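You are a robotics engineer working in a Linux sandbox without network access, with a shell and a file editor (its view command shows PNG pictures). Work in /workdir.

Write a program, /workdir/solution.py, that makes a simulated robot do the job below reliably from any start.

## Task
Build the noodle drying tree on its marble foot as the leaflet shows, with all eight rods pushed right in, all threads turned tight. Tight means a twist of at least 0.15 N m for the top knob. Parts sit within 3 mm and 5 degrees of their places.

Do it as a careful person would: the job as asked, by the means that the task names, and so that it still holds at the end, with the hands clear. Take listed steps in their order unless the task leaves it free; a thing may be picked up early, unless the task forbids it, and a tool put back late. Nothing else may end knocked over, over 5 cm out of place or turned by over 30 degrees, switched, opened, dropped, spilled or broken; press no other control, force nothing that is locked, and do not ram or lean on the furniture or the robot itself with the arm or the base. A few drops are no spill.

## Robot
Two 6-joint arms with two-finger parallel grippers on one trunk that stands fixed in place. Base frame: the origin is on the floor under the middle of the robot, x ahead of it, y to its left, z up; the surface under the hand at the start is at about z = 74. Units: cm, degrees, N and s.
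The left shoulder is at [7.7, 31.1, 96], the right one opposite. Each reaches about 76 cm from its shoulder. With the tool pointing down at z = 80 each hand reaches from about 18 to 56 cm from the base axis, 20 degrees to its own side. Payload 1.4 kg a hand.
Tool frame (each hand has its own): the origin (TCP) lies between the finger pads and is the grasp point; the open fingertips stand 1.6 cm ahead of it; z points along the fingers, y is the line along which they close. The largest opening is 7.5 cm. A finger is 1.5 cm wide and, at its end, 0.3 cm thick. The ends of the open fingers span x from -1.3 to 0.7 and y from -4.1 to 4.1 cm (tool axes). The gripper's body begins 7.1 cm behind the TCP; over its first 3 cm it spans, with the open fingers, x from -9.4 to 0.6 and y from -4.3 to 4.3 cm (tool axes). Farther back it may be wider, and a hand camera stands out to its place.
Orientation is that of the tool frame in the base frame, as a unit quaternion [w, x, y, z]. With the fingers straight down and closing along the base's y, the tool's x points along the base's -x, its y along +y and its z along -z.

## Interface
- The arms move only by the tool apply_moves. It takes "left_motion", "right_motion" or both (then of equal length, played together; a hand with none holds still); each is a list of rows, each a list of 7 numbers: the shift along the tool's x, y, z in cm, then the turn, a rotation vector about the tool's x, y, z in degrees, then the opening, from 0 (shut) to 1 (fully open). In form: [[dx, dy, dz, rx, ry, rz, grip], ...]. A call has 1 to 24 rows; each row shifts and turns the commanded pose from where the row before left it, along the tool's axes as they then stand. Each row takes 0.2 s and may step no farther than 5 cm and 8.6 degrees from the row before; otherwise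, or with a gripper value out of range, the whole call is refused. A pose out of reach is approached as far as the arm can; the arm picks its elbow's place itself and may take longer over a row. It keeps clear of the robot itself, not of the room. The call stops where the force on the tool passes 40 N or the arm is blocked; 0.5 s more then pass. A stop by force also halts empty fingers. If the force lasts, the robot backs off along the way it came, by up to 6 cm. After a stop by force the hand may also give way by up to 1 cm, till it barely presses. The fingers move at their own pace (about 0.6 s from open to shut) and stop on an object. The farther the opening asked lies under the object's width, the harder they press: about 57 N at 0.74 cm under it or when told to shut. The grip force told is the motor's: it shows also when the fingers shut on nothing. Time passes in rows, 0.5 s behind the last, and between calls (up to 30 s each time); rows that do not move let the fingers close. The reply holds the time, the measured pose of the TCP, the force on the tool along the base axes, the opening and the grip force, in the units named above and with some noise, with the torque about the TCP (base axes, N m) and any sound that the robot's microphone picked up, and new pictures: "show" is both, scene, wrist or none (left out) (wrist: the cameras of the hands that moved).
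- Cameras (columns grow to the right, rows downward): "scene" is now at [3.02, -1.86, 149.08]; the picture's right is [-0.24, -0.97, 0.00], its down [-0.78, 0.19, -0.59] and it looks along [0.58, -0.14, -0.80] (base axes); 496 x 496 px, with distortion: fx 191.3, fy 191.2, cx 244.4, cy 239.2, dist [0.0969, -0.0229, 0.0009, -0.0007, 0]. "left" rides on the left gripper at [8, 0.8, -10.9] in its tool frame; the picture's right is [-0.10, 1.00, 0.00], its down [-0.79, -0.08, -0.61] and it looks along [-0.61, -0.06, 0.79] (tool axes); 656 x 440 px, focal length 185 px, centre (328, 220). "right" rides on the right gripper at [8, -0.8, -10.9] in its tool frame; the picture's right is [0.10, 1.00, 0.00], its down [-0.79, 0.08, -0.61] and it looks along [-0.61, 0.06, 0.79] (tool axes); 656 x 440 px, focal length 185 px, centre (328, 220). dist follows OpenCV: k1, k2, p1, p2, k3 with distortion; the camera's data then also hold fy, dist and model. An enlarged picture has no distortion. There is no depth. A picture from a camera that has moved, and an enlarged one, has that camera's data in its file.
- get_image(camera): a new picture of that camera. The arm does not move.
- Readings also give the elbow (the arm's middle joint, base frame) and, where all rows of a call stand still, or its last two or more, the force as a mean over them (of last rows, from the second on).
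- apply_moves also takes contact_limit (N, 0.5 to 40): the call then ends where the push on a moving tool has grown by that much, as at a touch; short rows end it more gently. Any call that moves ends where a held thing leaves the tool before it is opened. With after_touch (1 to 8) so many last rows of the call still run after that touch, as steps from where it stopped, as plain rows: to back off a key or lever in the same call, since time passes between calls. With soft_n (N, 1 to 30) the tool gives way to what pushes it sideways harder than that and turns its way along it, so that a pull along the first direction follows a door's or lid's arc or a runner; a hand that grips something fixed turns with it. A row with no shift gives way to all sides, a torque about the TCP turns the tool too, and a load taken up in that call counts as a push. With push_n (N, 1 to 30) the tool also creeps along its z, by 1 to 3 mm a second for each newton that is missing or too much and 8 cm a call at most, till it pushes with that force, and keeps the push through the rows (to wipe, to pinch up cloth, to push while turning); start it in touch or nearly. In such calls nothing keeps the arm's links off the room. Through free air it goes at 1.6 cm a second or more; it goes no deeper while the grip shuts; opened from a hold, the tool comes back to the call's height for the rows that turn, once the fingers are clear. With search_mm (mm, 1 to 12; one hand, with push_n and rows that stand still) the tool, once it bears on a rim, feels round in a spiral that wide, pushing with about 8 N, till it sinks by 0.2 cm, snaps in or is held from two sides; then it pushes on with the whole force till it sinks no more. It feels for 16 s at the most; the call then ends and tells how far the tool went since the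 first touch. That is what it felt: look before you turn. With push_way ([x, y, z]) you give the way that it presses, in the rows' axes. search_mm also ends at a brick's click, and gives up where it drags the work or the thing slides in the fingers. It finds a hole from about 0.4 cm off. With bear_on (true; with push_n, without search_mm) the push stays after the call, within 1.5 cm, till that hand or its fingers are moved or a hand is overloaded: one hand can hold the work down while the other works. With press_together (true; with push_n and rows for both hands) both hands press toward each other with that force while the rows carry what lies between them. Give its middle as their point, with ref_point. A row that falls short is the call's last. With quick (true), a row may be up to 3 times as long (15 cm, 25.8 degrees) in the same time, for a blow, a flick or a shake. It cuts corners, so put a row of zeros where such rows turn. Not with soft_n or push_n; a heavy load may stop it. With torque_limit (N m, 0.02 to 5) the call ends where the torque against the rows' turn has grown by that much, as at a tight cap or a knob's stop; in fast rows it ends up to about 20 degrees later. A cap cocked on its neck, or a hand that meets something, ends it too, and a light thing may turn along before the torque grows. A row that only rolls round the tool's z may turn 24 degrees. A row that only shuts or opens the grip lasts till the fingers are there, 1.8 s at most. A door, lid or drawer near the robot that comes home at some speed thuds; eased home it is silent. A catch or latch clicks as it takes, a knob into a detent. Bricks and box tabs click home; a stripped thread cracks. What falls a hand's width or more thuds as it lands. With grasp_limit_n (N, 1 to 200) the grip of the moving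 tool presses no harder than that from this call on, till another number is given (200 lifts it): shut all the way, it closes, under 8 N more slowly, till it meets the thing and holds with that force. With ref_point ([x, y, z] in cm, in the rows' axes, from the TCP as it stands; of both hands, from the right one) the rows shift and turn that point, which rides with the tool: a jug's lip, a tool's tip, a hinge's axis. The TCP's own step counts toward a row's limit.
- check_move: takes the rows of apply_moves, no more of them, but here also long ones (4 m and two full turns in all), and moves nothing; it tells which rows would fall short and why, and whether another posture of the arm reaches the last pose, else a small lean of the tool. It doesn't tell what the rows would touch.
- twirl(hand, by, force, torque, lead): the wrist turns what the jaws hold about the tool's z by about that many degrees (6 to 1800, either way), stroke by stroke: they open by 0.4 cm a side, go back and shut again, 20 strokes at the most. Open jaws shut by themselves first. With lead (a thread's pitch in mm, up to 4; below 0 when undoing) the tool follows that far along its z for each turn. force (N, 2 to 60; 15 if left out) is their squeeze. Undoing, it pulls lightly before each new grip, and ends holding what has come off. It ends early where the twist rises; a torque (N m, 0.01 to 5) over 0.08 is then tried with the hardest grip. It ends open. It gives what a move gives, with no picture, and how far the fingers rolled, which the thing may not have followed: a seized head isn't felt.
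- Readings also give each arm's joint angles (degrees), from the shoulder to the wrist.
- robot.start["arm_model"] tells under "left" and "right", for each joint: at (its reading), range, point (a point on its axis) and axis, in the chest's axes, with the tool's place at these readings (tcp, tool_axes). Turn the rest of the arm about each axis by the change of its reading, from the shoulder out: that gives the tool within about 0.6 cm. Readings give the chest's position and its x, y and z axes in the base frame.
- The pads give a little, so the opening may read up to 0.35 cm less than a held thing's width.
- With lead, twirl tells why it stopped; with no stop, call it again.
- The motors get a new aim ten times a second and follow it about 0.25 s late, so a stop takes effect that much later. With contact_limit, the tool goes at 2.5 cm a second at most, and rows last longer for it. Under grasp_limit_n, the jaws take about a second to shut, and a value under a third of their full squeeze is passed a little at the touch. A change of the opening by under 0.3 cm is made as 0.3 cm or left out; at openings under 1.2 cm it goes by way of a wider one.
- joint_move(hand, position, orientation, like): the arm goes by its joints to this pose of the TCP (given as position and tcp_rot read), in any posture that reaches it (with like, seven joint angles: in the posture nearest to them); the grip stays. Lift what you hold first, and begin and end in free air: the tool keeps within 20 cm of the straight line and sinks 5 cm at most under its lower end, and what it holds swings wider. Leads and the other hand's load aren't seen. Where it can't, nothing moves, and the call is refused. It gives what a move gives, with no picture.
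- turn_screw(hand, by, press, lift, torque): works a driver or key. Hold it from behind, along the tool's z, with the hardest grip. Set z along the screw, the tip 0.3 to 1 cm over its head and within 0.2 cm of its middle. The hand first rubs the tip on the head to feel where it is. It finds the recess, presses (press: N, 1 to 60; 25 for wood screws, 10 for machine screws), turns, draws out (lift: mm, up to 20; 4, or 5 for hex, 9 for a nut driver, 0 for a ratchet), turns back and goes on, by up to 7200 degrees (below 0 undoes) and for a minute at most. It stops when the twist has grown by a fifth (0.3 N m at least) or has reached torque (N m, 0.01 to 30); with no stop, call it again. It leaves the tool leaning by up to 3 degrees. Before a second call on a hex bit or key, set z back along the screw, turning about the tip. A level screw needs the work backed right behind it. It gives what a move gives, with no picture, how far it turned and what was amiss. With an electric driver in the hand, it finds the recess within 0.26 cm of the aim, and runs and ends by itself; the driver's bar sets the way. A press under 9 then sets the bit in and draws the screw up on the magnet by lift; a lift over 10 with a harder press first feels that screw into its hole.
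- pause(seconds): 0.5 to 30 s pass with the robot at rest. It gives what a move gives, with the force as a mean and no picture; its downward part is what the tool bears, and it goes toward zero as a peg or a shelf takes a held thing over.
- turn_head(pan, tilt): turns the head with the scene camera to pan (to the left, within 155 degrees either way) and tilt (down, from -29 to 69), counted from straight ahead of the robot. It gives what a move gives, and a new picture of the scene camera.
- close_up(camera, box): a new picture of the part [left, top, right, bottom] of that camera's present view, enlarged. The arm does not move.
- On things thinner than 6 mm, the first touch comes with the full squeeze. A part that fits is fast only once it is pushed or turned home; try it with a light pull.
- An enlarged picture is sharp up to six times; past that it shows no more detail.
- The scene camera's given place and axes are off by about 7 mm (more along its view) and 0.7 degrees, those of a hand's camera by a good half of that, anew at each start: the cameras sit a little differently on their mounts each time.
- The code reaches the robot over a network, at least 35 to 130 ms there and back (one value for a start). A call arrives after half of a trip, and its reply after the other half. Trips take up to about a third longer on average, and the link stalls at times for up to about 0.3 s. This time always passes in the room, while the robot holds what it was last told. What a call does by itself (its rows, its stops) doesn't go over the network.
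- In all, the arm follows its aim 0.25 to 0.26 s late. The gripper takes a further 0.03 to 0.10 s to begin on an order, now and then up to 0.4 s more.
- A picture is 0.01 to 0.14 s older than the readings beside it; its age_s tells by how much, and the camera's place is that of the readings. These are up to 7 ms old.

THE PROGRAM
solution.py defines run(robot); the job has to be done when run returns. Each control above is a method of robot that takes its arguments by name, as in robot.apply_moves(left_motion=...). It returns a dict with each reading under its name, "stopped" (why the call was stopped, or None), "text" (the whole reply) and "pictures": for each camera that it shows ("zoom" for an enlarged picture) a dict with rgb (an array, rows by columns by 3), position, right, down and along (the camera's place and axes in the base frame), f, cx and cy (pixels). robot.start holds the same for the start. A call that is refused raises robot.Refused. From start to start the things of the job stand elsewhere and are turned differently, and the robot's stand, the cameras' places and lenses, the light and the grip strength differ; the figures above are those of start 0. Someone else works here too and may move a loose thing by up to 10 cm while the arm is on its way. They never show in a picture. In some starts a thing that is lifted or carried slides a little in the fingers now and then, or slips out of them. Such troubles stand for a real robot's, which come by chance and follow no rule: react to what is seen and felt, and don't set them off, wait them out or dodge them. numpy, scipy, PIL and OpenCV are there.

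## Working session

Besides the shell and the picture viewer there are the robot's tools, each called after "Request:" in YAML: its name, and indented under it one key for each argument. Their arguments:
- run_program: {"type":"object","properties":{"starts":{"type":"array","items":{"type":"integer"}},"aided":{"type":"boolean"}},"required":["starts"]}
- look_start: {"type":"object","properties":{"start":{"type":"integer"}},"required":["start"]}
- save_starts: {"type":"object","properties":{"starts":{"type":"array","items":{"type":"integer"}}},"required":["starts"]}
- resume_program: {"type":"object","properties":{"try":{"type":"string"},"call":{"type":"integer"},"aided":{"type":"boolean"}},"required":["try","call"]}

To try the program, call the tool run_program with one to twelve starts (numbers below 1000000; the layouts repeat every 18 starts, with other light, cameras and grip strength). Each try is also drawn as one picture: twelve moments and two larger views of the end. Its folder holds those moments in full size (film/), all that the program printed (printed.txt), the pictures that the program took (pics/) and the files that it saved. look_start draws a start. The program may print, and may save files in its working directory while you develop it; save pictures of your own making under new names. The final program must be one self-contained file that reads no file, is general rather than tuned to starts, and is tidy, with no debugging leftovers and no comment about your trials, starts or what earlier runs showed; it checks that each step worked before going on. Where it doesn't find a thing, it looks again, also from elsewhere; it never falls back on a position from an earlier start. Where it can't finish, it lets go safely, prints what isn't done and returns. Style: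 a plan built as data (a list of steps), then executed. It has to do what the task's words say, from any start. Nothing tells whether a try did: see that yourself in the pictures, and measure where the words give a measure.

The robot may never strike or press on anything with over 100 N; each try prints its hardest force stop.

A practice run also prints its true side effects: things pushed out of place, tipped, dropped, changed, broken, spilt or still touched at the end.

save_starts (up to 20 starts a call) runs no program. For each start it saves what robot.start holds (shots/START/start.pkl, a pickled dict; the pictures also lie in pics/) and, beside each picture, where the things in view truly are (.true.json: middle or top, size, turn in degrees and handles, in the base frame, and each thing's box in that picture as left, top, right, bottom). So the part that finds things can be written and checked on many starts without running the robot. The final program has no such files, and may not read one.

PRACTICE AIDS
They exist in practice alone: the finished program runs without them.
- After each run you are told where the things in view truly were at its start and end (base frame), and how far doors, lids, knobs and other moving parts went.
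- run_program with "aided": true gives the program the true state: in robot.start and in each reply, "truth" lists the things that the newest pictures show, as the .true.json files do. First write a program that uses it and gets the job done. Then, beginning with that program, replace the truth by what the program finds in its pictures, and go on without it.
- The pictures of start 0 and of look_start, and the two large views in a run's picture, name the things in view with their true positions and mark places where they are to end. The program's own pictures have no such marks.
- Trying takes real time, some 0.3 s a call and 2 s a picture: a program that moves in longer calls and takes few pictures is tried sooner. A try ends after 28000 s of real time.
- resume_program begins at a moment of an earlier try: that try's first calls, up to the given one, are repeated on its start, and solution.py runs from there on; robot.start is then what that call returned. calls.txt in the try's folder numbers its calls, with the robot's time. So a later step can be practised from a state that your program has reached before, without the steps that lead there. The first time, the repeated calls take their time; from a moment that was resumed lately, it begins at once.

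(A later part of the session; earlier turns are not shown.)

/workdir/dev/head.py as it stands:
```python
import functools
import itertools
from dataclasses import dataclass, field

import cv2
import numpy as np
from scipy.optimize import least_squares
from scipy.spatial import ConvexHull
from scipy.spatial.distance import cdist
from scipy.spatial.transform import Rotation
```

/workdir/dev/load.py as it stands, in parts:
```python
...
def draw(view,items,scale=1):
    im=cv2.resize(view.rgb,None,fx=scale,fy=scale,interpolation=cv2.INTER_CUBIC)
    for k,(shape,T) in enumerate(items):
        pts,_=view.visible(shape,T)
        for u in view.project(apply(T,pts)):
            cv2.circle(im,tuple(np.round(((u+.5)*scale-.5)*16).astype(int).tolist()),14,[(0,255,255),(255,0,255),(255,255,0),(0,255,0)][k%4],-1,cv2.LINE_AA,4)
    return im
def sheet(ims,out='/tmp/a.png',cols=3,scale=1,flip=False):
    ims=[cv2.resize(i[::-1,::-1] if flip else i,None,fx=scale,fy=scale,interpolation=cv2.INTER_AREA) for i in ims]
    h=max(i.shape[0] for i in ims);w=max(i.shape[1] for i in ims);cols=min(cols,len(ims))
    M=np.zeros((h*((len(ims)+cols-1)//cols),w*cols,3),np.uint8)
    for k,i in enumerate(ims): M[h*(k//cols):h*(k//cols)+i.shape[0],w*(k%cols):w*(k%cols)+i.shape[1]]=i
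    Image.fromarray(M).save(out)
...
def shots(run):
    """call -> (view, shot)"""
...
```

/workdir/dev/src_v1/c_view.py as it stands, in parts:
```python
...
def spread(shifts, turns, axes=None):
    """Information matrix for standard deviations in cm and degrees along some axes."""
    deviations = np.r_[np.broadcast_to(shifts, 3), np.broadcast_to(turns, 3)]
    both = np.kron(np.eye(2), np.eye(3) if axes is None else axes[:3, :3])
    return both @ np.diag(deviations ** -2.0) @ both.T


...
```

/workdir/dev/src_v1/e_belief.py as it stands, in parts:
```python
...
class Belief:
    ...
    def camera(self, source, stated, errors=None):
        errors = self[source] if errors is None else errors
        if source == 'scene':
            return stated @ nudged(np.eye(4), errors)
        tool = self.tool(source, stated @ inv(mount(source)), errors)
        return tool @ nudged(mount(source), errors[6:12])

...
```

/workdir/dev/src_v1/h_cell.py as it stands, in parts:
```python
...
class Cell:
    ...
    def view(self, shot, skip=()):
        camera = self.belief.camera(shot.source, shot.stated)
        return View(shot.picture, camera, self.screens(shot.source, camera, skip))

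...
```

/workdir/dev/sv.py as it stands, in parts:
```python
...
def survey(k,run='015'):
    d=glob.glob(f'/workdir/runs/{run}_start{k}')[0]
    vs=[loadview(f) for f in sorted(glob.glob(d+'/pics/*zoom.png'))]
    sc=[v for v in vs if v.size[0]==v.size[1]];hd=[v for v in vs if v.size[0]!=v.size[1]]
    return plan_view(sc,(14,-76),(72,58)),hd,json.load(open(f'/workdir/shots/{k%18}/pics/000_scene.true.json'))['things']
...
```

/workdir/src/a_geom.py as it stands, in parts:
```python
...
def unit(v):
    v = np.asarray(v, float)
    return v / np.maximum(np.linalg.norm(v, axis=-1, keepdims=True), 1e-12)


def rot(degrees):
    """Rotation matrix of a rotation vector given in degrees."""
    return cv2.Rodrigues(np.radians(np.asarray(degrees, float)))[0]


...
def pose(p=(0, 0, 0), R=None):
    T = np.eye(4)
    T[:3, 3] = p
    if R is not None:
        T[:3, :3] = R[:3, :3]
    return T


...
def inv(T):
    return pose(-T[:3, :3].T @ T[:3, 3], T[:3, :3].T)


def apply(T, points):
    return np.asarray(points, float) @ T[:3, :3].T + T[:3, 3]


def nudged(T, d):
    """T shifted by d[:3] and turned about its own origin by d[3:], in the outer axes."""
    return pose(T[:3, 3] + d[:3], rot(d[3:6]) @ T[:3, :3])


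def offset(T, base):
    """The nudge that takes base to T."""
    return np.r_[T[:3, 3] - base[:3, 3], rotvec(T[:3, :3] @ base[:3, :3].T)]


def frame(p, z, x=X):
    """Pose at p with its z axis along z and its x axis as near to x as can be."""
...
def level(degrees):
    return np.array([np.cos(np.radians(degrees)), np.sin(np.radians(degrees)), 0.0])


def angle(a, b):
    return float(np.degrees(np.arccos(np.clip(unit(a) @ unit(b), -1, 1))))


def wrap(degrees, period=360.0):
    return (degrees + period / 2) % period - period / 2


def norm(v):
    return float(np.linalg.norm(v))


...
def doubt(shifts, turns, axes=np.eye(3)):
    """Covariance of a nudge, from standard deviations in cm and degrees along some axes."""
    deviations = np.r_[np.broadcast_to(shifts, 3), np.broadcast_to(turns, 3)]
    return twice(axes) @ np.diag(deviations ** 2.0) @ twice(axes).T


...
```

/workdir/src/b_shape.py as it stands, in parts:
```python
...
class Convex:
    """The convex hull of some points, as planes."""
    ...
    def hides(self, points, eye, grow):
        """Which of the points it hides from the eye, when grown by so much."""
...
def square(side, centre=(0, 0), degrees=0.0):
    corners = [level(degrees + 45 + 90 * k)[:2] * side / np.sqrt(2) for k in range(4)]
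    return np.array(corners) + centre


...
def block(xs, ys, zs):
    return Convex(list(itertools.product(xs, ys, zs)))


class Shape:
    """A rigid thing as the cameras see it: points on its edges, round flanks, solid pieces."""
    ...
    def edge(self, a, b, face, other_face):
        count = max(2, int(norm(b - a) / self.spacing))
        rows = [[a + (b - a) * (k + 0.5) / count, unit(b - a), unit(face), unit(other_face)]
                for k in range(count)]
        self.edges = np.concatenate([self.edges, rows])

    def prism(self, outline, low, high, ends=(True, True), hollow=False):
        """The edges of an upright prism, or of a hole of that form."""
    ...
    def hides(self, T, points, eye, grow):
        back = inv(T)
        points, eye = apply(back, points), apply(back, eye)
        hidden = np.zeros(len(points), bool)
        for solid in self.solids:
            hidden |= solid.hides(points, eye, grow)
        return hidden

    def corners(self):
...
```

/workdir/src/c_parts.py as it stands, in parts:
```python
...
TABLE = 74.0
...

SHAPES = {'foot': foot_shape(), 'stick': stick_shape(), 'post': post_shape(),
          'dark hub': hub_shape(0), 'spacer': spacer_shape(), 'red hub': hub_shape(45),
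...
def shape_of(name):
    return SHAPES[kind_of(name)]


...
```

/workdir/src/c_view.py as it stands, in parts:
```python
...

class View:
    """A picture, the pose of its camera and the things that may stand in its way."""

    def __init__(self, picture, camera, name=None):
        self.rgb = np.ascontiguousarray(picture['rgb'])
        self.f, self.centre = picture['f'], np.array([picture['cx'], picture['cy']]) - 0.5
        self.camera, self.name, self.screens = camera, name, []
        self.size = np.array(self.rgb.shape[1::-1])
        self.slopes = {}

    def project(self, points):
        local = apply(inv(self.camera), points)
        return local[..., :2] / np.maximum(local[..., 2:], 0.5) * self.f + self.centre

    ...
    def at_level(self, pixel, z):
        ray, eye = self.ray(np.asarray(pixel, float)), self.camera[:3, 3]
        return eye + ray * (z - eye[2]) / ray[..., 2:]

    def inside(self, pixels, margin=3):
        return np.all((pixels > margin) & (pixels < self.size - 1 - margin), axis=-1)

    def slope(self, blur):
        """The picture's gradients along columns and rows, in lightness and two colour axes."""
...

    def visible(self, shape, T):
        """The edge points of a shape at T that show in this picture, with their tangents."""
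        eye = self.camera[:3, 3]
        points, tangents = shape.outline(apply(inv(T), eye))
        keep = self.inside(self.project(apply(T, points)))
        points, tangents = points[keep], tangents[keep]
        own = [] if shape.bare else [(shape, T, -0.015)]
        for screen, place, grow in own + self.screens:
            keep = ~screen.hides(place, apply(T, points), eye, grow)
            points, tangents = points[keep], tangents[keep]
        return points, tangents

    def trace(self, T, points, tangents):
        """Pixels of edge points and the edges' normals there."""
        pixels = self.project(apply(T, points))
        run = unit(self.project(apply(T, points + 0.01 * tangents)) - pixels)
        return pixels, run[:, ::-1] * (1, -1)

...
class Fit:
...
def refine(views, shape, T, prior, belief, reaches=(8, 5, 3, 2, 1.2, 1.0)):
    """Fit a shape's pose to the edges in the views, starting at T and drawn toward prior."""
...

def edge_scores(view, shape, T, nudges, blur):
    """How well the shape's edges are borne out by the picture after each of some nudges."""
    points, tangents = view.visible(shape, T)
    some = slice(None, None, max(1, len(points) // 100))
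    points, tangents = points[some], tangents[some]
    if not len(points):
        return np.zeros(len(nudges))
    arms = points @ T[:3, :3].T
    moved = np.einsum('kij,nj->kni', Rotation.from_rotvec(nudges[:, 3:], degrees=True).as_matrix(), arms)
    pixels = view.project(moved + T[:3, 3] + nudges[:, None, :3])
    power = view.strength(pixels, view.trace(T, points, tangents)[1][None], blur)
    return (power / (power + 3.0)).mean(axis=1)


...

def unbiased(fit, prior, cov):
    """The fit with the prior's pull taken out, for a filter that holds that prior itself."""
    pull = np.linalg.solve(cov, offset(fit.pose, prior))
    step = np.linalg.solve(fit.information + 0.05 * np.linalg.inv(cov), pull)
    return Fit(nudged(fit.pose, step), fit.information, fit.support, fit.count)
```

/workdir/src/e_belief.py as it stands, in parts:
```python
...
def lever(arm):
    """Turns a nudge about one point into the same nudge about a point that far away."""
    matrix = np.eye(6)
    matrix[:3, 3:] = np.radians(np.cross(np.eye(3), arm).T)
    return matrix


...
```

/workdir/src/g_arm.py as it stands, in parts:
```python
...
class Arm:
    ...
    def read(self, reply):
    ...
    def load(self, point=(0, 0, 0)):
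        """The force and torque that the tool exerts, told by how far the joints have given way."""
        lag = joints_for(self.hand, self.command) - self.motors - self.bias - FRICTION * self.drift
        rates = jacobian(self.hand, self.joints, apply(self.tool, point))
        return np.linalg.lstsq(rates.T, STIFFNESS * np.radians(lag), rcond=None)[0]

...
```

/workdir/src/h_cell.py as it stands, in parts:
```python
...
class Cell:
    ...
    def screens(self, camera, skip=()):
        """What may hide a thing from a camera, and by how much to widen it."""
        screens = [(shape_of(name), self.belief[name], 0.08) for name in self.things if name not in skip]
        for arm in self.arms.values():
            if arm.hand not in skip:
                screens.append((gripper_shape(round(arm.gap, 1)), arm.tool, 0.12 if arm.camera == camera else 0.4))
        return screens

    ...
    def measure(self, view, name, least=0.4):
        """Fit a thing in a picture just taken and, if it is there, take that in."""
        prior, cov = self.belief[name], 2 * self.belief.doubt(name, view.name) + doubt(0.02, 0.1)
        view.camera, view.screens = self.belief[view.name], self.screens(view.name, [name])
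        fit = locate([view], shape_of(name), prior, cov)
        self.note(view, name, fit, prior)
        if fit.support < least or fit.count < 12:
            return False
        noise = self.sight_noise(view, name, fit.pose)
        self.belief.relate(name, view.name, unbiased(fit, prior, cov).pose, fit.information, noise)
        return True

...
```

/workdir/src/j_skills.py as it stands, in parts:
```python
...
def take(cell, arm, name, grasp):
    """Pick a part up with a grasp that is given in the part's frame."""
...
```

View /tmp/a.png

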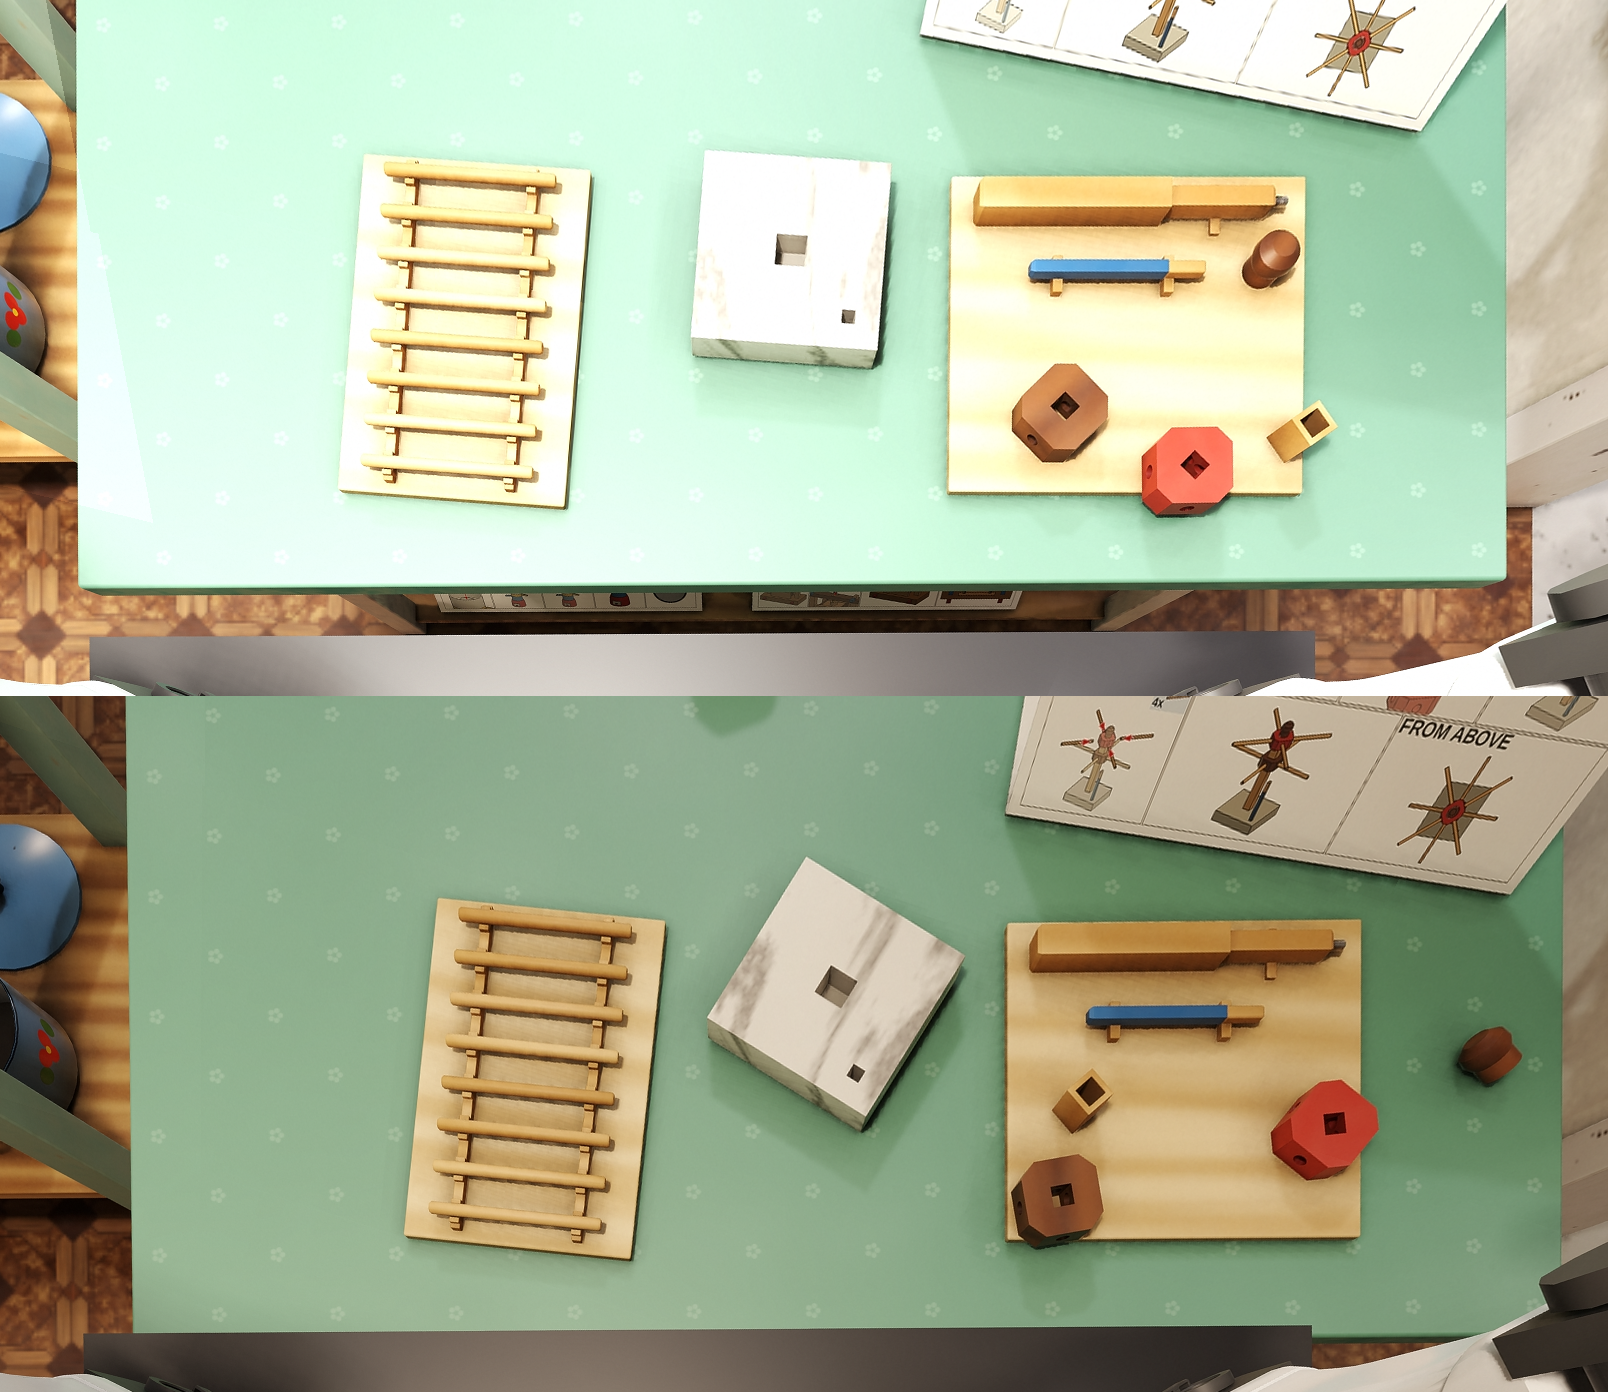

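View /tmp/b.png

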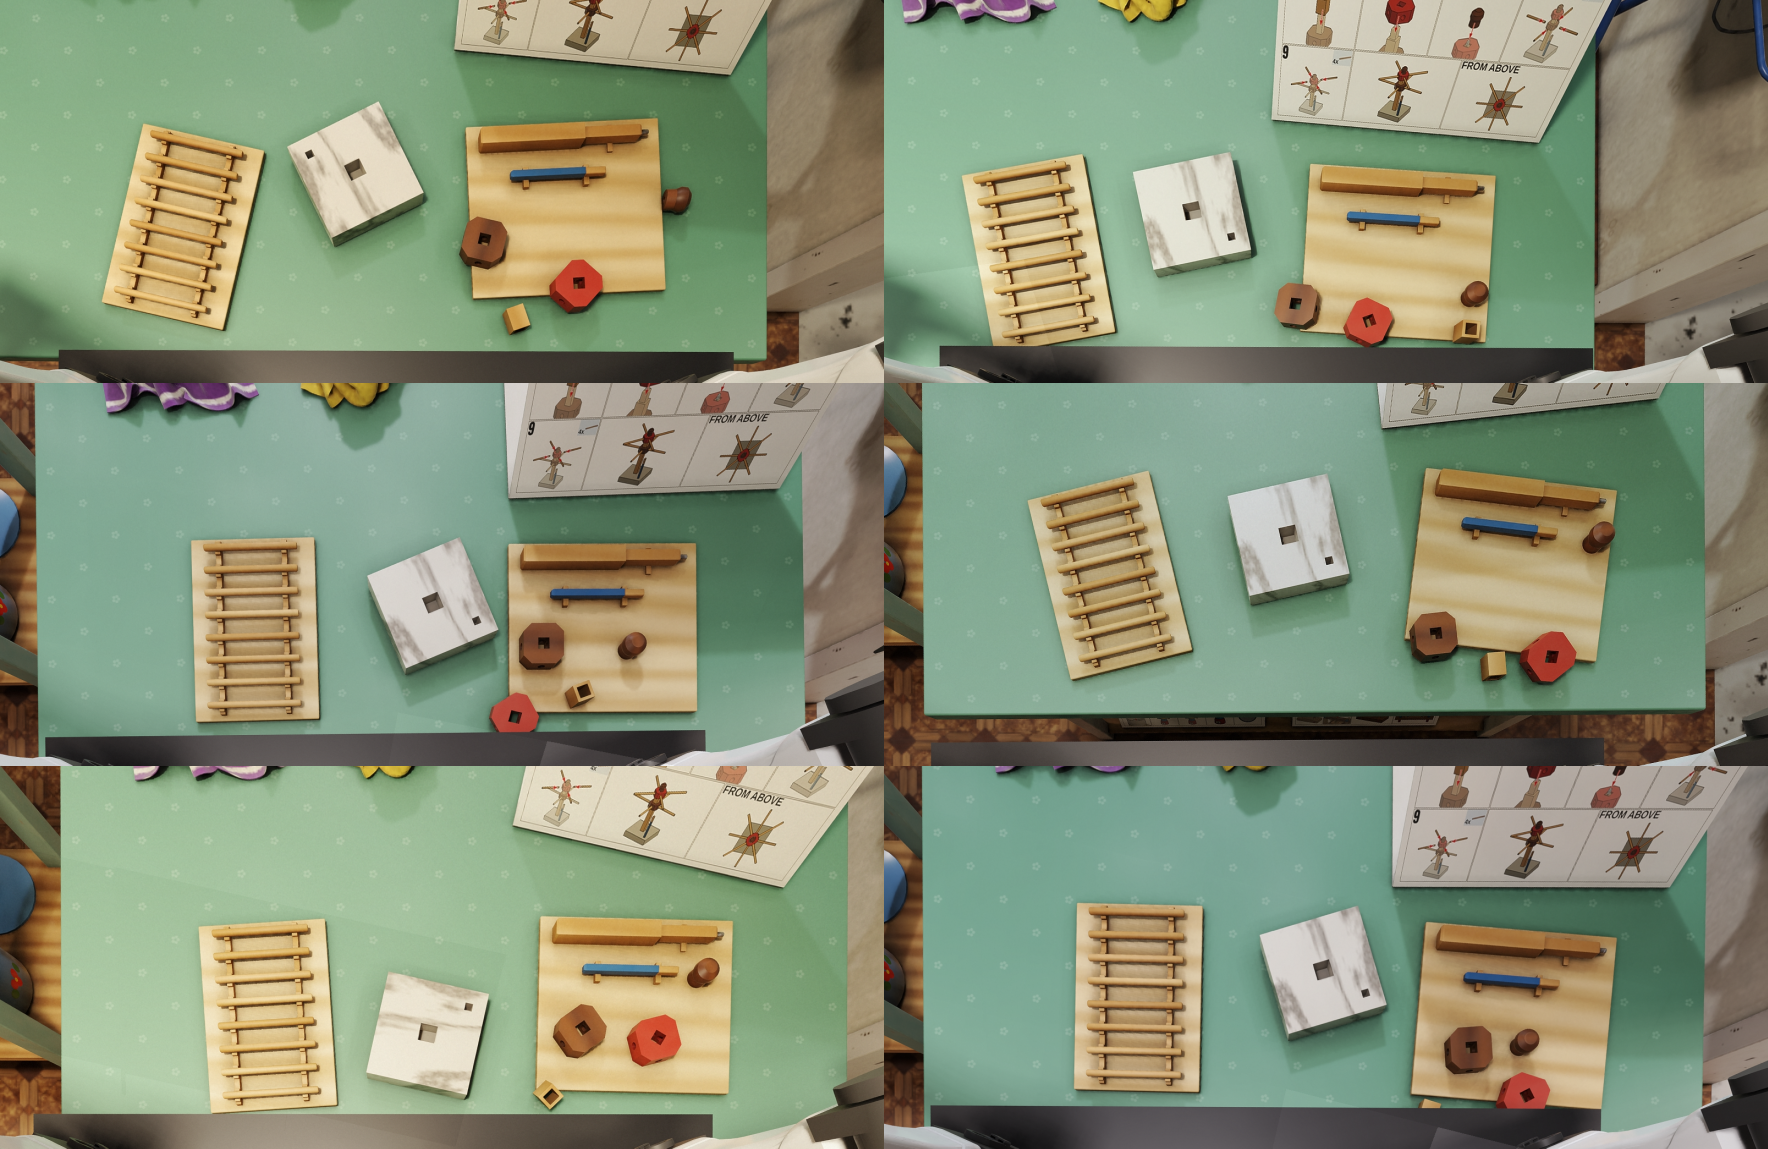

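```bash
cd /workdir; cat > /tmp/t.py <<'E'
exec(open('/workdir/dev/sv.py').read().split("if __name__")[0])
p,h,t=survey(1);p2,h2,t2=survey(8)
sheet([h[0].rgb[::-1,::-1],h[1].rgb[::-1,::-1],h2[1].rgb[::-1,::-1],cv2.resize(p.rgb[190:410,380:708],None,fx=2,fy=2,interpolation=cv2.INTER_CUBIC)],'/tmp/a.png',2,1)
print([x for x in t+t2+survey(4)[2] if 'board' in x['name']])
E
python3 /tmp/t.py
```

```text
[{'name': 'rod board', 'centre': [39.6, 13.6, 75.1], 'size': [19.0, 28.0, 2.2], 'yaw': -96.0, 'tilt': 0, 'foot_top_z': [74.0, 76.2], 'box': [151, 219, 206, 294]}, {'name': 'rod board', 'centre': [43.8, 23.8, 75.1], 'size': [19.0, 28.0, 2.2], 'yaw': -77.0, 'tilt': 0, 'foot_top_z': [74.0, 76.2], 'box': [136, 219, 199, 296]}, {'name': 'post board', 'centre': [40.6, -25.9, 74.9], 'size': [29.0, 26.0, 1.8], 'yaw': -87.0, 'tilt': 0, 'foot_top_z': [74.0, 75.8], 'box': [270, 183, 355, 245]}]
```

View /tmp/a.png

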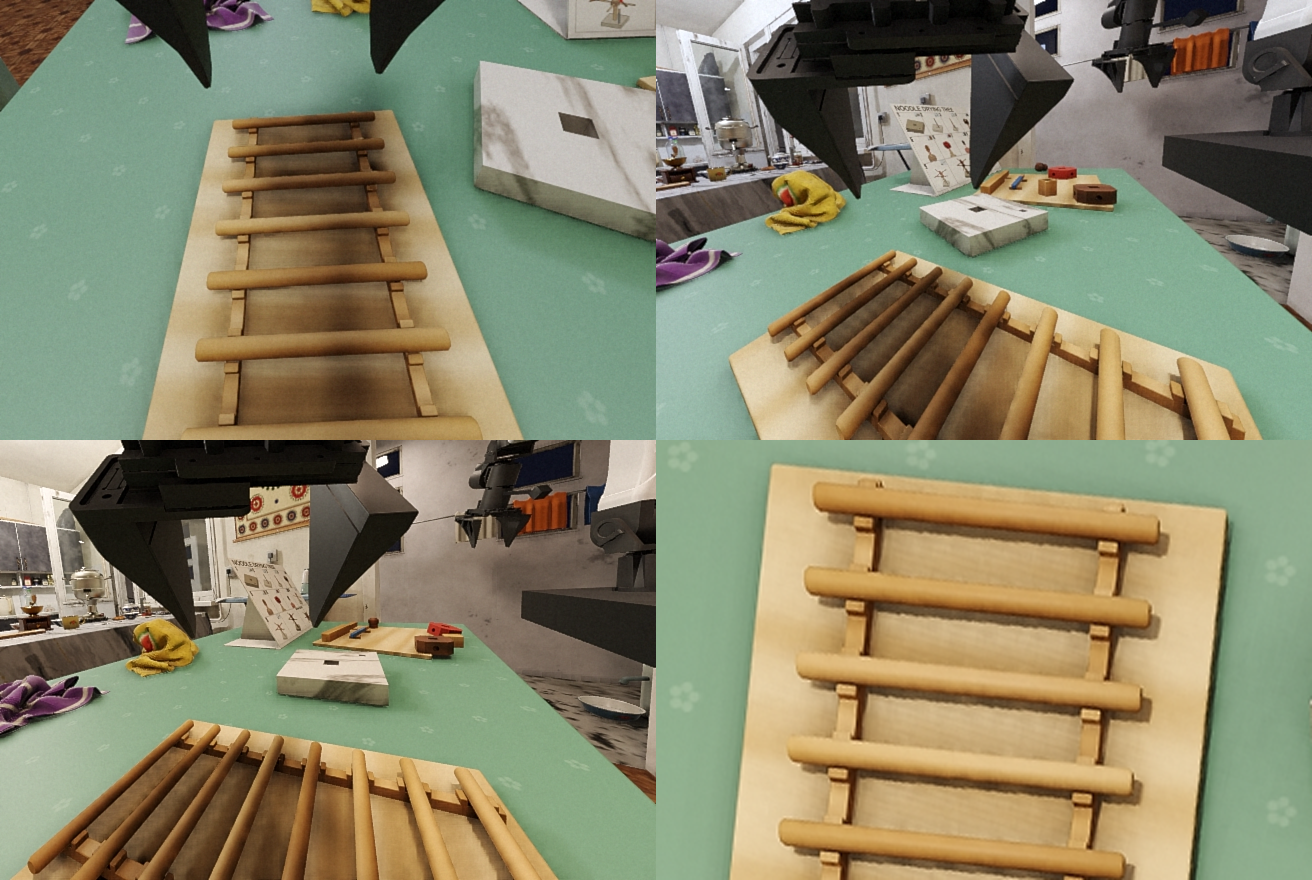

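```bash
cd /workdir; python3 - <<'E'
s=open('src/c_view.py').read()
s=s.replace("""        self.slopes = {}
""","""        self.bend, self.slopes, self.maps = np.eye(4), {}, {}
""")
s=s.replace("""    def visible(self, shape, T):""",'''    def evidence(self, reach):
        """For each direction of normals: how surely a sharp edge runs within reach of each pixel."""
        if reach in self.maps:
            return self.maps[reach]
        if reach:
            disc = cv2.getStructuringElement(cv2.MORPH_ELLIPSE, (2 * reach + 1,) * 2)
            maps = np.array([cv2.blur(cv2.dilate(m, disc), (reach | 1,) * 2) for m in self.evidence(0)])
        else:
            (gx, gy), maps = self.slope(1.0), []
            for k in range(DIRECTIONS):
                nx, ny = map(float, level(180 * k / DIRECTIONS)[:2])
                ys, xs = np.mgrid[-4:5, -4:5]
                line = np.maximum(1 - np.abs(xs * nx + ys * ny), 0) * (np.hypot(xs, ys) < 4.5)
                across, along = (np.sqrt(cv2.transform(cv2.filter2D(g, -1, line / line.sum()) ** 2, np.ones((1, 3))))
                                 for g in (cv2.addWeighted(gx, nx, gy, ny, 0), cv2.addWeighted(gy, nx, gx, -ny, 0)))
                maps.append(cv2.morphologyEx(np.maximum(across - along, 0), cv2.MORPH_TOPHAT, np.ones((7, 7))))
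            maps = np.array(maps) ** 2
            maps /= maps + max(1.3 ** 2, 12 * float(np.percentile(maps[:, ::5, ::5], 80)))
        self.maps[reach] = maps
        return maps

    def visible(self, shape, T):''')
s=s.replace("class View:","DIRECTIONS = 12\n\n\ndef direction_of(normals):\n    return np.round(np.arctan2(normals[:, 1], normals[:, 0]) / np.pi * DIRECTIONS).astype(int) % DIRECTIONS\n\n\nclass View:")
a=s.index("def edge_scores");b=s.index("def unbiased")
s=s[:a]+'''def spread(count, most):
    return np.linspace(0, count - 1, min(count, most)).astype(int)


def promising(view, shape, prior, cov, tries):
    """A few poses near a prior at which the picture bears the shape's edges out best."""
    points, tangents = view.visible(shape, prior)
    some = spread(len(points), 120)
    normals = view.trace(prior, points[some], tangents[some])[1]
    rates, arms = view.rates(prior, points[some], normals), points[some] @ prior[:3, :3].T
    metric, belief, rng = rates.T @ rates / len(some), np.linalg.inv(cov), np.random.default_rng(0)
    width = np.sqrt(np.trace(metric @ cov))
    if width < 1.5:
        return [prior]

    def scores(nudges, reach):
        turns = Rotation.from_rotvec(nudges[:, 3:], degrees=True).as_matrix()
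        pixels = view.project(arms @ turns.transpose(0, 2, 1) + (prior[:3, 3] + nudges[:, None, :3]))
        columns, rows = np.clip(np.round(pixels).astype(int), 0, view.size - 1).transpose(2, 0, 1)
        found = view.evidence(reach)[direction_of(normals), rows, columns].mean(axis=1)
        return found - 0.003 * ((nudges @ belief) * nudges).sum(axis=1)

    def best_apart(nudges, reach, count):
        nudges, kept = nudges[np.argsort(-scores(nudges, reach))[:1000]], []
        while len(nudges) and len(kept) < count:
            kept.append(nudges[0])
            nudges = nudges[(((nudges - nudges[0]) @ metric) * (nudges - nudges[0])).sum(axis=1) > reach ** 2]
        return np.array(kept)

    reaches = [reach for reach in (10, 5, 3, 2) if reach < max(width / 1.5, 2.5)]
    nudges = rng.multivariate_normal(np.zeros(6), 1.7 * cov, 4000)
    for wider, reach in zip(reaches, reaches[1:] + [1]):
        kept = best_apart(nudges, wider, 6 * wider)
        near = rng.multivariate_normal(np.zeros(6), np.linalg.inv(2 * belief + 4 * metric / wider ** 2), 100)
        nudges = (kept[:, None] + np.vstack([near, np.zeros(6)])).reshape(-1, 6)
    return [nudged(prior, d) for d in best_apart(nudges, 1, tries)]


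def locate(view, shape, prior, cov, tries=3):
    """The best fit of a shape within about three standard deviations of a prior pose."""
    if len(view.visible(shape, prior)[0]) < 8:
        return Fit(prior, np.zeros((6, 6)), 0.0, 0)
    belief = np.linalg.inv(cov)
    fits = [refine([view], shape, T, prior, belief, (3, 2, 1.2, 1.0)) for T in promising(view, shape, prior, cov, tries)]
    return max(fits, key=lambda f: f.support - 0.003 * offset(f.pose, prior) @ belief @ offset(f.pose, prior))


'''+s[b:]
open('src/c_view.py','w').write(s)
s=open('src/h_cell.py').read()
s=s.replace("locate([view],","locate(view,").replace("view.camera, view.screens = self.belief[view.name], ","view.camera, view.screens = self.belief[view.name] @ view.bend, ")
open('src/h_cell.py','w').write(s)
E
cat > dev/t23.py <<'E'
exec(open('/workdir/dev/load.py').read())
import time
ims=[]
for run,c in (('runs/014_start0',55),('runs/014_start0',59),('runs/014_start2',53),('runs/014_start2',57)):
    v,s=shots(run)[c];T=s['poses']['post']
    mid=lever(T[:3,3]-apply(T,(0,0,12)))
    t=time.time();v.evidence(0);t1=time.time()
    f=locate(v,shape_of('post'),T,mid@doubt((1.2,1.2,.4),(1,1,6))@mid.T);print(f.support,offset(f.pose,T),t1-t,time.time()-t1)
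    ims.append(draw(v,[(shape_of('post'),f.pose)]))
ims.append(np.dstack([(v.evidence(0).max(0)*255).astype(np.uint8)]*3))
ims.append(np.dstack([(v.evidence(5)[0]*255).astype(np.uint8)]*3))
sheet(ims,'/tmp/a.png',3,.7,True)
E
python3 dev/t23.py
```

```text
0.7428835106456136 [-0.354  0.798 -0.288 -0.554  0.073  1.565] 0.06884336471557617 0.2664206027984619
0.7899156570139311 [-0.448  0.721 -0.153 -0.405  0.161  1.437] 0.0511629581451416 0.22989511489868164
0.8488114377749494 [-2.753 -0.654 -0.206  0.003  0.479  5.825] 0.050446271896362305 0.22670865058898926
0.8759249680269408 [-2.729 -0.754 -0.136  0.171  0.126  5.759] 0.04654979705810547 0.2290031909942627
```

View /tmp/a.png

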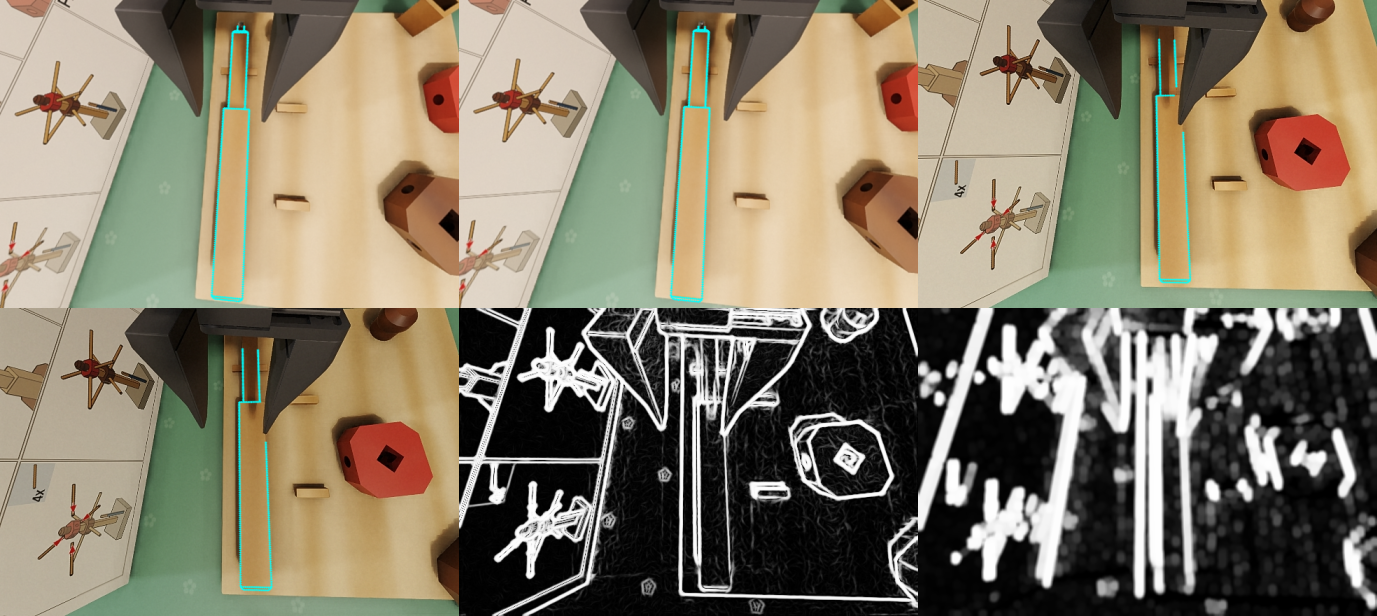

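```bash
cd /workdir; python3 - <<'E'
s=open('src/c_parts.py').read()
s=s.replace('''SHAPES = {''','''def board_shape(length, width, rails=()):
    """Origin in the middle of the top face; rails run along y at the given x."""
    outline = square(1) * (length, width)
    shape = Shape(0.5).prism(outline, -1, 0).solid(outline, -1, 0)
    shape.solids += [block((x - 0.45, x + 0.45), (-13.2, 13.2), (0, 1.2)) for x in rails]
    return shape


def leaflet_shape(width=35.0, height=23.0, back=9.0):
    """Origin in the middle of the lower edge; it leans back along x."""
    corners = np.array([(0, -1, 0), (back, -1, height), (back, 1, height), (0, 1, 0)]) * (1, width / 2, 1)
    shape, front = Shape(0.5), np.array([-height, 0, back])
    for a, b in zip(corners, np.roll(corners, -1, 0)):
        shape.edge(a, b, front, -front)
    shape.solids.append(Convex(np.vstack([corners, corners + 0.3 * X])))
    return shape


SHAPES = {'post board': board_shape(29, 26), 'rod board': board_shape(19, 28, (-5, 5)),
          'leaflet': leaflet_shape(), ''')
open('src/c_parts.py','w').write(s)
s=open('src/c_view.py').read()
s=s.replace('''    def visible(self, shape, T):''','''    def blank(self, mask):
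        """Leave a part of the picture out of further searches."""
        self.maps = {0: self.evidence(0) * ~mask}
        self.blanked |= mask

    def tint(self, colour):
        """Where the picture has a colour."""
        hue, saturation, _ = cv2.split(cv2.cvtColor(cv2.blur(self.rgb, (3, 3)) / np.float32(255), cv2.COLOR_RGB2HSV))
        middle, width, least, most = COLOURS[colour]
        return (np.abs(wrap(hue - middle)) <= width) & (saturation >= least) & (saturation <= most)

    def visible(self, shape, T):''')
s=s.replace("""        self.bend, self.slopes, self.maps = np.eye(4), {}, {}
""","""        self.bend, self.slopes, self.maps = np.eye(4), {}, {}
        self.blanked = np.zeros(self.rgb.shape[:2], bool)
""")
s=s.replace("DIRECTIONS = 12\n","""DIRECTIONS = 12
# Hue and its leeway in degrees, least and most saturation.
COLOURS = {'red': (0, 13, 0.45, 1), 'brown': (19, 13, 0.3, 1), 'wood': (42, 20, 0.1, 1),
           'blue': (212, 22, 0.3, 1), 'green': (135, 48, 0.08, 1), 'white': (0, 180, 0, 0.25)}
""")
open('src/c_view.py','w').write(s)
E
cat > src/c_wfind.py <<'E'
# ---------------------------------------------------------------- finding things on the table

SCALE = 12.0    # pixels to the cm in a view from above
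# For each kind: its colour, and how it may lie as (tilt, spins about its own axis, span of headings).
SLIGHT_SPINS = tuple(range(0, 90, 6))
HUB_LIES = [(0, (0,), 90), (16, SLIGHT_SPINS, 360), (90, (0, 45), 180)]
LOOKS = {'post board': ('wood', [(0, (0,), 180)]), 'rod board': ('wood', [(0, (0,), 180)]),
         'leaflet': ('white', [(0, (0,), 360)]), 'foot': ('white', [(0, (0,), 360)]),
         'stick': ('blue', [(90, (0,), 360)]), 'post': ('wood', [(90, (0,), 360)]),
         'dark hub': ('brown', HUB_LIES), 'red hub': ('red', HUB_LIES),
         'spacer': ('wood', [(0, (0,), 90), (25, SLIGHT_SPINS[::2], 360), (90, (0,), 180), (70, (0,), 360)]),
         'knob': ('brown', [(0, (0,), 1), (25, (0,), 360), (78, (0,), 360), (100, (0,), 360), (180, (0,), 1)]),
         'rod': ('wood', [(90, (0,), 180)])}


def view_from_above(views, low, high):
    """Pictures from one viewpoint, joined into one that looks straight down on a part of the table."""
    eye = views[0].camera[:3, 3]
    size = np.round((np.asarray(high) - low) * SCALE).astype(int)[::-1]
    picture = {'rgb': np.zeros((size[1], size[0], 3), np.uint8), 'f': SCALE * (eye[2] - TABLE),
               'cx': (high[1] - eye[1]) * SCALE, 'cy': (high[0] - eye[0]) * SCALE}
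    plan = View(picture, frame(eye, -Z, -Y), views[0].name)
    plan.bend = inv(views[0].camera) @ plan.camera
    for view in views:
        lenses = [np.array([[v.f, 0, v.centre[0]], [0, v.f, v.centre[1]], [0, 0, 1]]) for v in (view, plan)]
        warp = lenses[1] @ plan.bend[:3, :3].T @ np.linalg.inv(lenses[0])
        seen = cv2.warpPerspective(np.ones(view.rgb.shape[:2], np.uint8), warp, size, flags=cv2.INTER_NEAREST)
        seen = cv2.erode(seen, np.ones((9, 9))) > 0
        plan.rgb[seen] = cv2.warpPerspective(view.rgb, warp, size, flags=cv2.INTER_CUBIC)[seen]
    return plan


def filled(view, polygons, grow=0):
    """A mask of the convex hulls of some groups of pixels."""
    mask = np.zeros(view.rgb.shape[:2], np.uint8)
    for pixels in polygons:
        cv2.fillConvexPoly(mask, cv2.convexHull(np.clip(np.round(pixels), -1e4, 1e4).astype(np.int32)), 1)
    return cv2.dilate(mask, np.ones((2 * grow + 1,) * 2)) > 0


def table_top(view):
    """The mask of the green table with all that lies on it."""
    green = cv2.morphologyEx(view.tint('green').astype(np.uint8), cv2.MORPH_OPEN, np.ones((25, 25)))
    return filled(view, [np.argwhere(green[::4, ::4])[:, ::-1] * 4] if green.any() else [], 30)


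def cross_out(view, name, T):
    """Blank what a known thing accounts for; of a board, only its rim and its rails."""
    shape = shape_of(name)
    solids = shape.solids[1:] if 'board' in name else shape.solids
    polygons = [view.project(apply(T, solid.points)) for solid in solids]
    if 'board' in name:
        corners = view.project(apply(T, shape.solids[0].points))
        polygons += [corners[[k, (k + 1) % 4, k + 4, (k + 1) % 4 + 4]] for k in range(4)]
    view.blank(filled(view, polygons, 2))


def inner_points(shape):
    solids = shape.solids[:1] if len(shape.solids) == 3 else shape.solids
    rng, points = np.random.default_rng(0), []
    for solid in solids:
        count = int(40 * norm(solid.high - solid.low) / sum(norm(s.high - s.low) for s in solids))
        for corners in solid.points[rng.integers(len(solid.points), size=(count, 4))]:
            points.append(rng.dirichlet(np.ones(4)) @ corners)
    return np.array(points)


def candidates(view, kind, colour, allowed, count):
    """Rough poses at which a kind of thing best matches edges and colour in a view from above."""
    shape, inner = SHAPES[kind], inner_points(SHAPES[kind])
    corners = shape.corners()
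    middle = (corners.min(axis=0) + corners.max(axis=0)) / 2
    radius = np.linalg.norm(corners - middle, axis=1).max()
    reach = 3 if radius < 6 else 4 if radius < 9 else 6
    step = np.degrees(1.4 * reach / SCALE / radius)
    turns = [rot(Z * bearing) @ rot(Y * tilt) @ rot(Z * (spin - bearing * (len(spins) > 2)))
             for tilt, spins, span in LOOKS[kind][1] for spin in spins
             for bearing in np.arange(0, span, 45 if len(spins) > 2 else step)]
    stride = 2 * reach // 3
    edges, tints = view.evidence(reach).reshape(-1), colour.astype(np.float32).reshape(-1)
    near = cv2.blur(colour.astype(np.float32), (int(SCALE * min(radius, 6)),) * 2)
    spots = np.argwhere((allowed & (near > (0.12 if kind in ('stick', 'rod') else 0.3)))[::stride, ::stride])
    spots = spots[:, ::-1] * stride
    tiles = np.unique(spots // (0.25 * view.f), axis=0, return_inverse=True)[1]
    flat, screens, view.screens, found = np.array([1, view.size[0]]), view.screens, [], []
    for tile in np.unique(tiles):
        here = spots[tiles == tile]
        for R in turns:
            height = TABLE + 0.7 - ((corners - middle) @ R[2]).min()
            T = pose(view.at_level(here.mean(axis=0), height), R) @ pose(-middle)
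            points, tangents = view.visible(shape, T, framed=False)
            some = spread(len(points), 70)
            pixels, normals = view.trace(T, points[some], tangents[some])
            fill = np.round(view.project(apply(T, inner)) - here.mean(axis=0)).astype(int) @ flat
            share = tints.take((here @ flat)[:, None] + fill, mode='clip').mean(axis=1)
            good = np.nonzero(share > 0.45)[0]
            if len(good):
                rim = np.round(pixels - here.mean(axis=0)).astype(int) @ flat + direction_of(normals) * len(tints)
                scores = edges.take((here[good] @ flat)[:, None] + rim, mode='clip').mean(axis=1) * share[good] ** 0.5
                best = here[good[scores.argmax()]]
                found.append((scores.max(), pose(view.at_level(best, height), R) @ pose(-middle)))
    view.screens = screens
    return [T for _, T in sorted(found, key=lambda f: -f[0])[:count]]


def lying_doubt(kind, T, across, height, tilt, yaw):
    """The doubt about a thing on the table, given for its middle."""
    carry = lever(T[:3, 3] - apply(T, SHAPES[kind].corners().mean(axis=0)))
    return carry @ doubt((across, across, height), (tilt, tilt, yaw)) @ carry.T


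def search(view, kind, allowed, count=10):
    """The likeliest pose of a kind of thing in a view from above, and a mark for it from 0 to 1."""
    shape, colour = SHAPES[kind], view.tint(LOOKS[kind][0]) & ~view.blanked
    tilt = 7.0 if len(LOOKS[kind][1]) > 1 else 1.0
    best = (0.0, None)
    for T in candidates(view, kind, colour, allowed, count):
        belief = np.linalg.inv(lying_doubt(kind, T, 0.4, 0.5, tilt, 4))
        T = refine([view], shape, T, T, belief, (4, 2.5, 1.5, 1)).pose
        points, tangents = view.visible(shape, T)
        inner = apply(T, inner_points(shape))
        inner = view.project(inner[~view.hidden(inner)])
        columns, rows = np.round(inner[view.inside(inner)]).astype(int).T
        if len(points) > 12 and len(rows) > 10:
            pixels, normals = view.trace(T, points, tangents)
            edges = view.evidence(0)[(direction_of(normals), *np.round(pixels).astype(int).T[::-1])]
            mark = edges.mean() * colour[rows, columns].mean() ** 0.5 * min(1, len(rows) / 30) ** 0.25
            best = max(best, (float(mark), T), key=lambda b: b[0])
    return best
E
python3 - <<'E'
s=open('/workdir/src/c_view.py').read()
a=s.index("    def visible(self");b=s.index("    def trace")
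s=s[:a]+'''    def hidden(self, points):
        hidden = np.zeros(len(points), bool)
        for screen, place, grow in self.screens:
            hidden |= screen.hides(place, points, self.camera[:3, 3], grow)
        return hidden

    def visible(self, shape, T, framed=True):
        """The edge points of a shape at T that show in this picture, with their tangents."""
        eye = self.camera[:3, 3]
        points, tangents = shape.outline(apply(inv(T), eye))
        keep = self.inside(self.project(apply(T, points))) | (not framed)
        if not shape.bare:
            keep[keep] = ~shape.hides(T, apply(T, points[keep]), eye, -0.015)
        keep[keep] = ~self.hidden(apply(T, points[keep]))
        return points[keep], tangents[keep]

'''+s[b:]
open('/workdir/src/c_view.py','w').write(s)
s=open('/workdir/src/b_shape.py').read()
s=s.replace("""        hidden = np.zeros(len(points), bool)
        for solid in self.solids:
            hidden |= solid.hides(points, eye, grow)
        return hidden
""","""        hidden, sights = np.zeros(len(points), bool), unit(points - eye)
        for solid in self.solids:
            aside = np.linalg.norm(np.cross(sights, (solid.low + solid.high) / 2 - eye), axis=1)
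            near = aside < norm(solid.high - solid.low) / 2 + 2 * abs(grow)
            if near.any():
                hidden[near] |= solid.hides(points[near], eye, grow)
        return hidden
""")
open('/workdir/src/b_shape.py','w').write(s)
E
cat > dev/t24.py <<'E'
exec(open('/workdir/dev/sv.py').read().split("if __name__")[0])
import time,sys
plan_view=view_from_above
PLATE=Shape();PLATE.solids.append(block((-7,16.2),(-40,40),(87,90)))
NAMES={'foot':'marble foot','post':'noodle post','stick':'lifting stick','spacer':'hub spacer','knob':'top knob','rod':'drying rod'}
ims=[]
for k in map(int,sys.argv[1:]):
    v,h,truth=survey(k);top=table_top(v);v.screens=[(PLATE,np.eye(4),.2)];items=[];print('start',k)
    for name in ['leaflet','foot','post board','rod board','stick','red hub','dark hub','knob','post']+['rod']*9+['spacer']*2:
        t=time.time();m,T=search(v,name,top)
        if T is None: print(' ',name,'none');continue
        C=shape_of(name).corners();c=apply(T,(C.min(0)+C.max(0))/2)
        tr=[x for x in truth if x['name']==NAMES.get(name,name)]
        e=min([(norm(c-x['centre']),(c-x['centre']).round(1),x['tilt']) for x in tr],key=lambda z:z[0],default=(0,0,0))
        print(f'  {name} {m:.2f} t{time.time()-t:.1f}',*((e[1],f'tilt {angle(T[:3,2],Z):.0f}/{e[2]}') if name!='rod' or e[0]>2 else ()),end=';')
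        items.append((shape_of(name),T));cross_out(v,name,T)
        if 'board' not in name: v.screens.append((shape_of(name),T,.05))
    print();v.screens=[];ims.append(draw(v,items))
sheet(ims,'/tmp/a.png',1 if len(ims)<3 else 2,1 if len(ims)<3 else .6)
E
python3 dev/t24.py 0 1
```

```text
start 0
  leaflet none
  foot 0.95 t3.8 [ 0.4 -0.4  0.7] tilt 1/0;  post board 0.71 t1.5 [ 0.6 -0.4  0.4] tilt 1/0;  rod board 0.74 t1.5 0 tilt 1/0;  stick 0.69 t0.4 [ 1.8 -1.2 -1. ] tilt 90/90;  red hub 0.79 t0.7 [ 0.6 -0.7  0.6] tilt 2/0;  dark hub 0.89 t3.4 [ 0.8 -0.6  0.3] tilt 1/0;  knob 0.78 t1.6 [ 1.2 -1.1  0.1] tilt 99/0;  post 0.61 t3.0 [-32.1  13.7  -0.3] tilt 90/90;  rod 0.64 t1.6 [-10.1  -6.5  -1.1] tilt 90/90;  rod 0.65 t1.6 [-11.5 -14.3  -1.2] tilt 90/90;  rod 0.63 t1.6 [ -1.8 -59.8  -0.9] tilt 90/90;  rod 0.57 t1.6 [-10.1 -22.2  -1. ] tilt 90/90;  rod 0.56 t1.6;  rod 0.54 t1.6 [-10.2   7.8  -1.1] tilt 90/90;  rod 0.55 t1.6;  rod 0.50 t1.5;  rod 0.44 t1.5 [-5.  31.2 -1. ] tilt 90/90;  spacer 0.70 t4.3 [32.8 -5.9 -0.1] tilt 79/0;  spacer 0.66 t4.5 [-13.5  -9.7  -0.1] tilt 77/0;
start 1
  leaflet 0.88 t5.1 0 tilt 0/0;  foot 0.84 t3.9 [ 0.4 -0.2  0.8] tilt 1/0;  post board 0.86 t2.1 0 tilt 1/0;  rod board 0.94 t2.1 [ 0.3 -0.2  0.5] tilt 1/0;  stick 0.68 t0.4 [ 1.8 -1.2 -1.2] tilt 90/90;  red hub 0.77 t1.1 [ 0.7 -0.5  0.6] tilt 1/0;  dark hub 0.68 t3.7 [ 0.6 -0.4  0.4] tilt 2/0;  knob 0.79 t1.7 [ 0.8 -0.5  0.8] tilt 81/78;  post 0.57 t4.1 [ 1.1 -0.5  0.1] tilt 89/90;  rod 0.62 t2.1 [ 10.  -45.   -1.1] tilt 90/90;  rod 0.62 t2.0;  rod 0.61 t2.1;  rod 0.53 t2.1 [ -9.2 -78.8  -1.3] tilt 90/90;  rod 0.52 t2.2 [ 11.9 -76.4  -1. ] tilt 90/90;  rod 0.59 t2.1 [  8.  -57.6  -1.1] tilt 90/90;  rod 0.54 t2.1 [  8.3 -82.7  -1. ] tilt 90/90;  rod 0.54 t2.1 [  5.7 -71.7  -1.1] tilt 90/90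;  rod 0.49 t2.0;  spacer 0.92 t6.1 [ 1.  -0.6 -0.2] tilt 3/0;  spacer 0.57 t6.1 [ 26.4 -15.6  -0.6] tilt 92/0;
```

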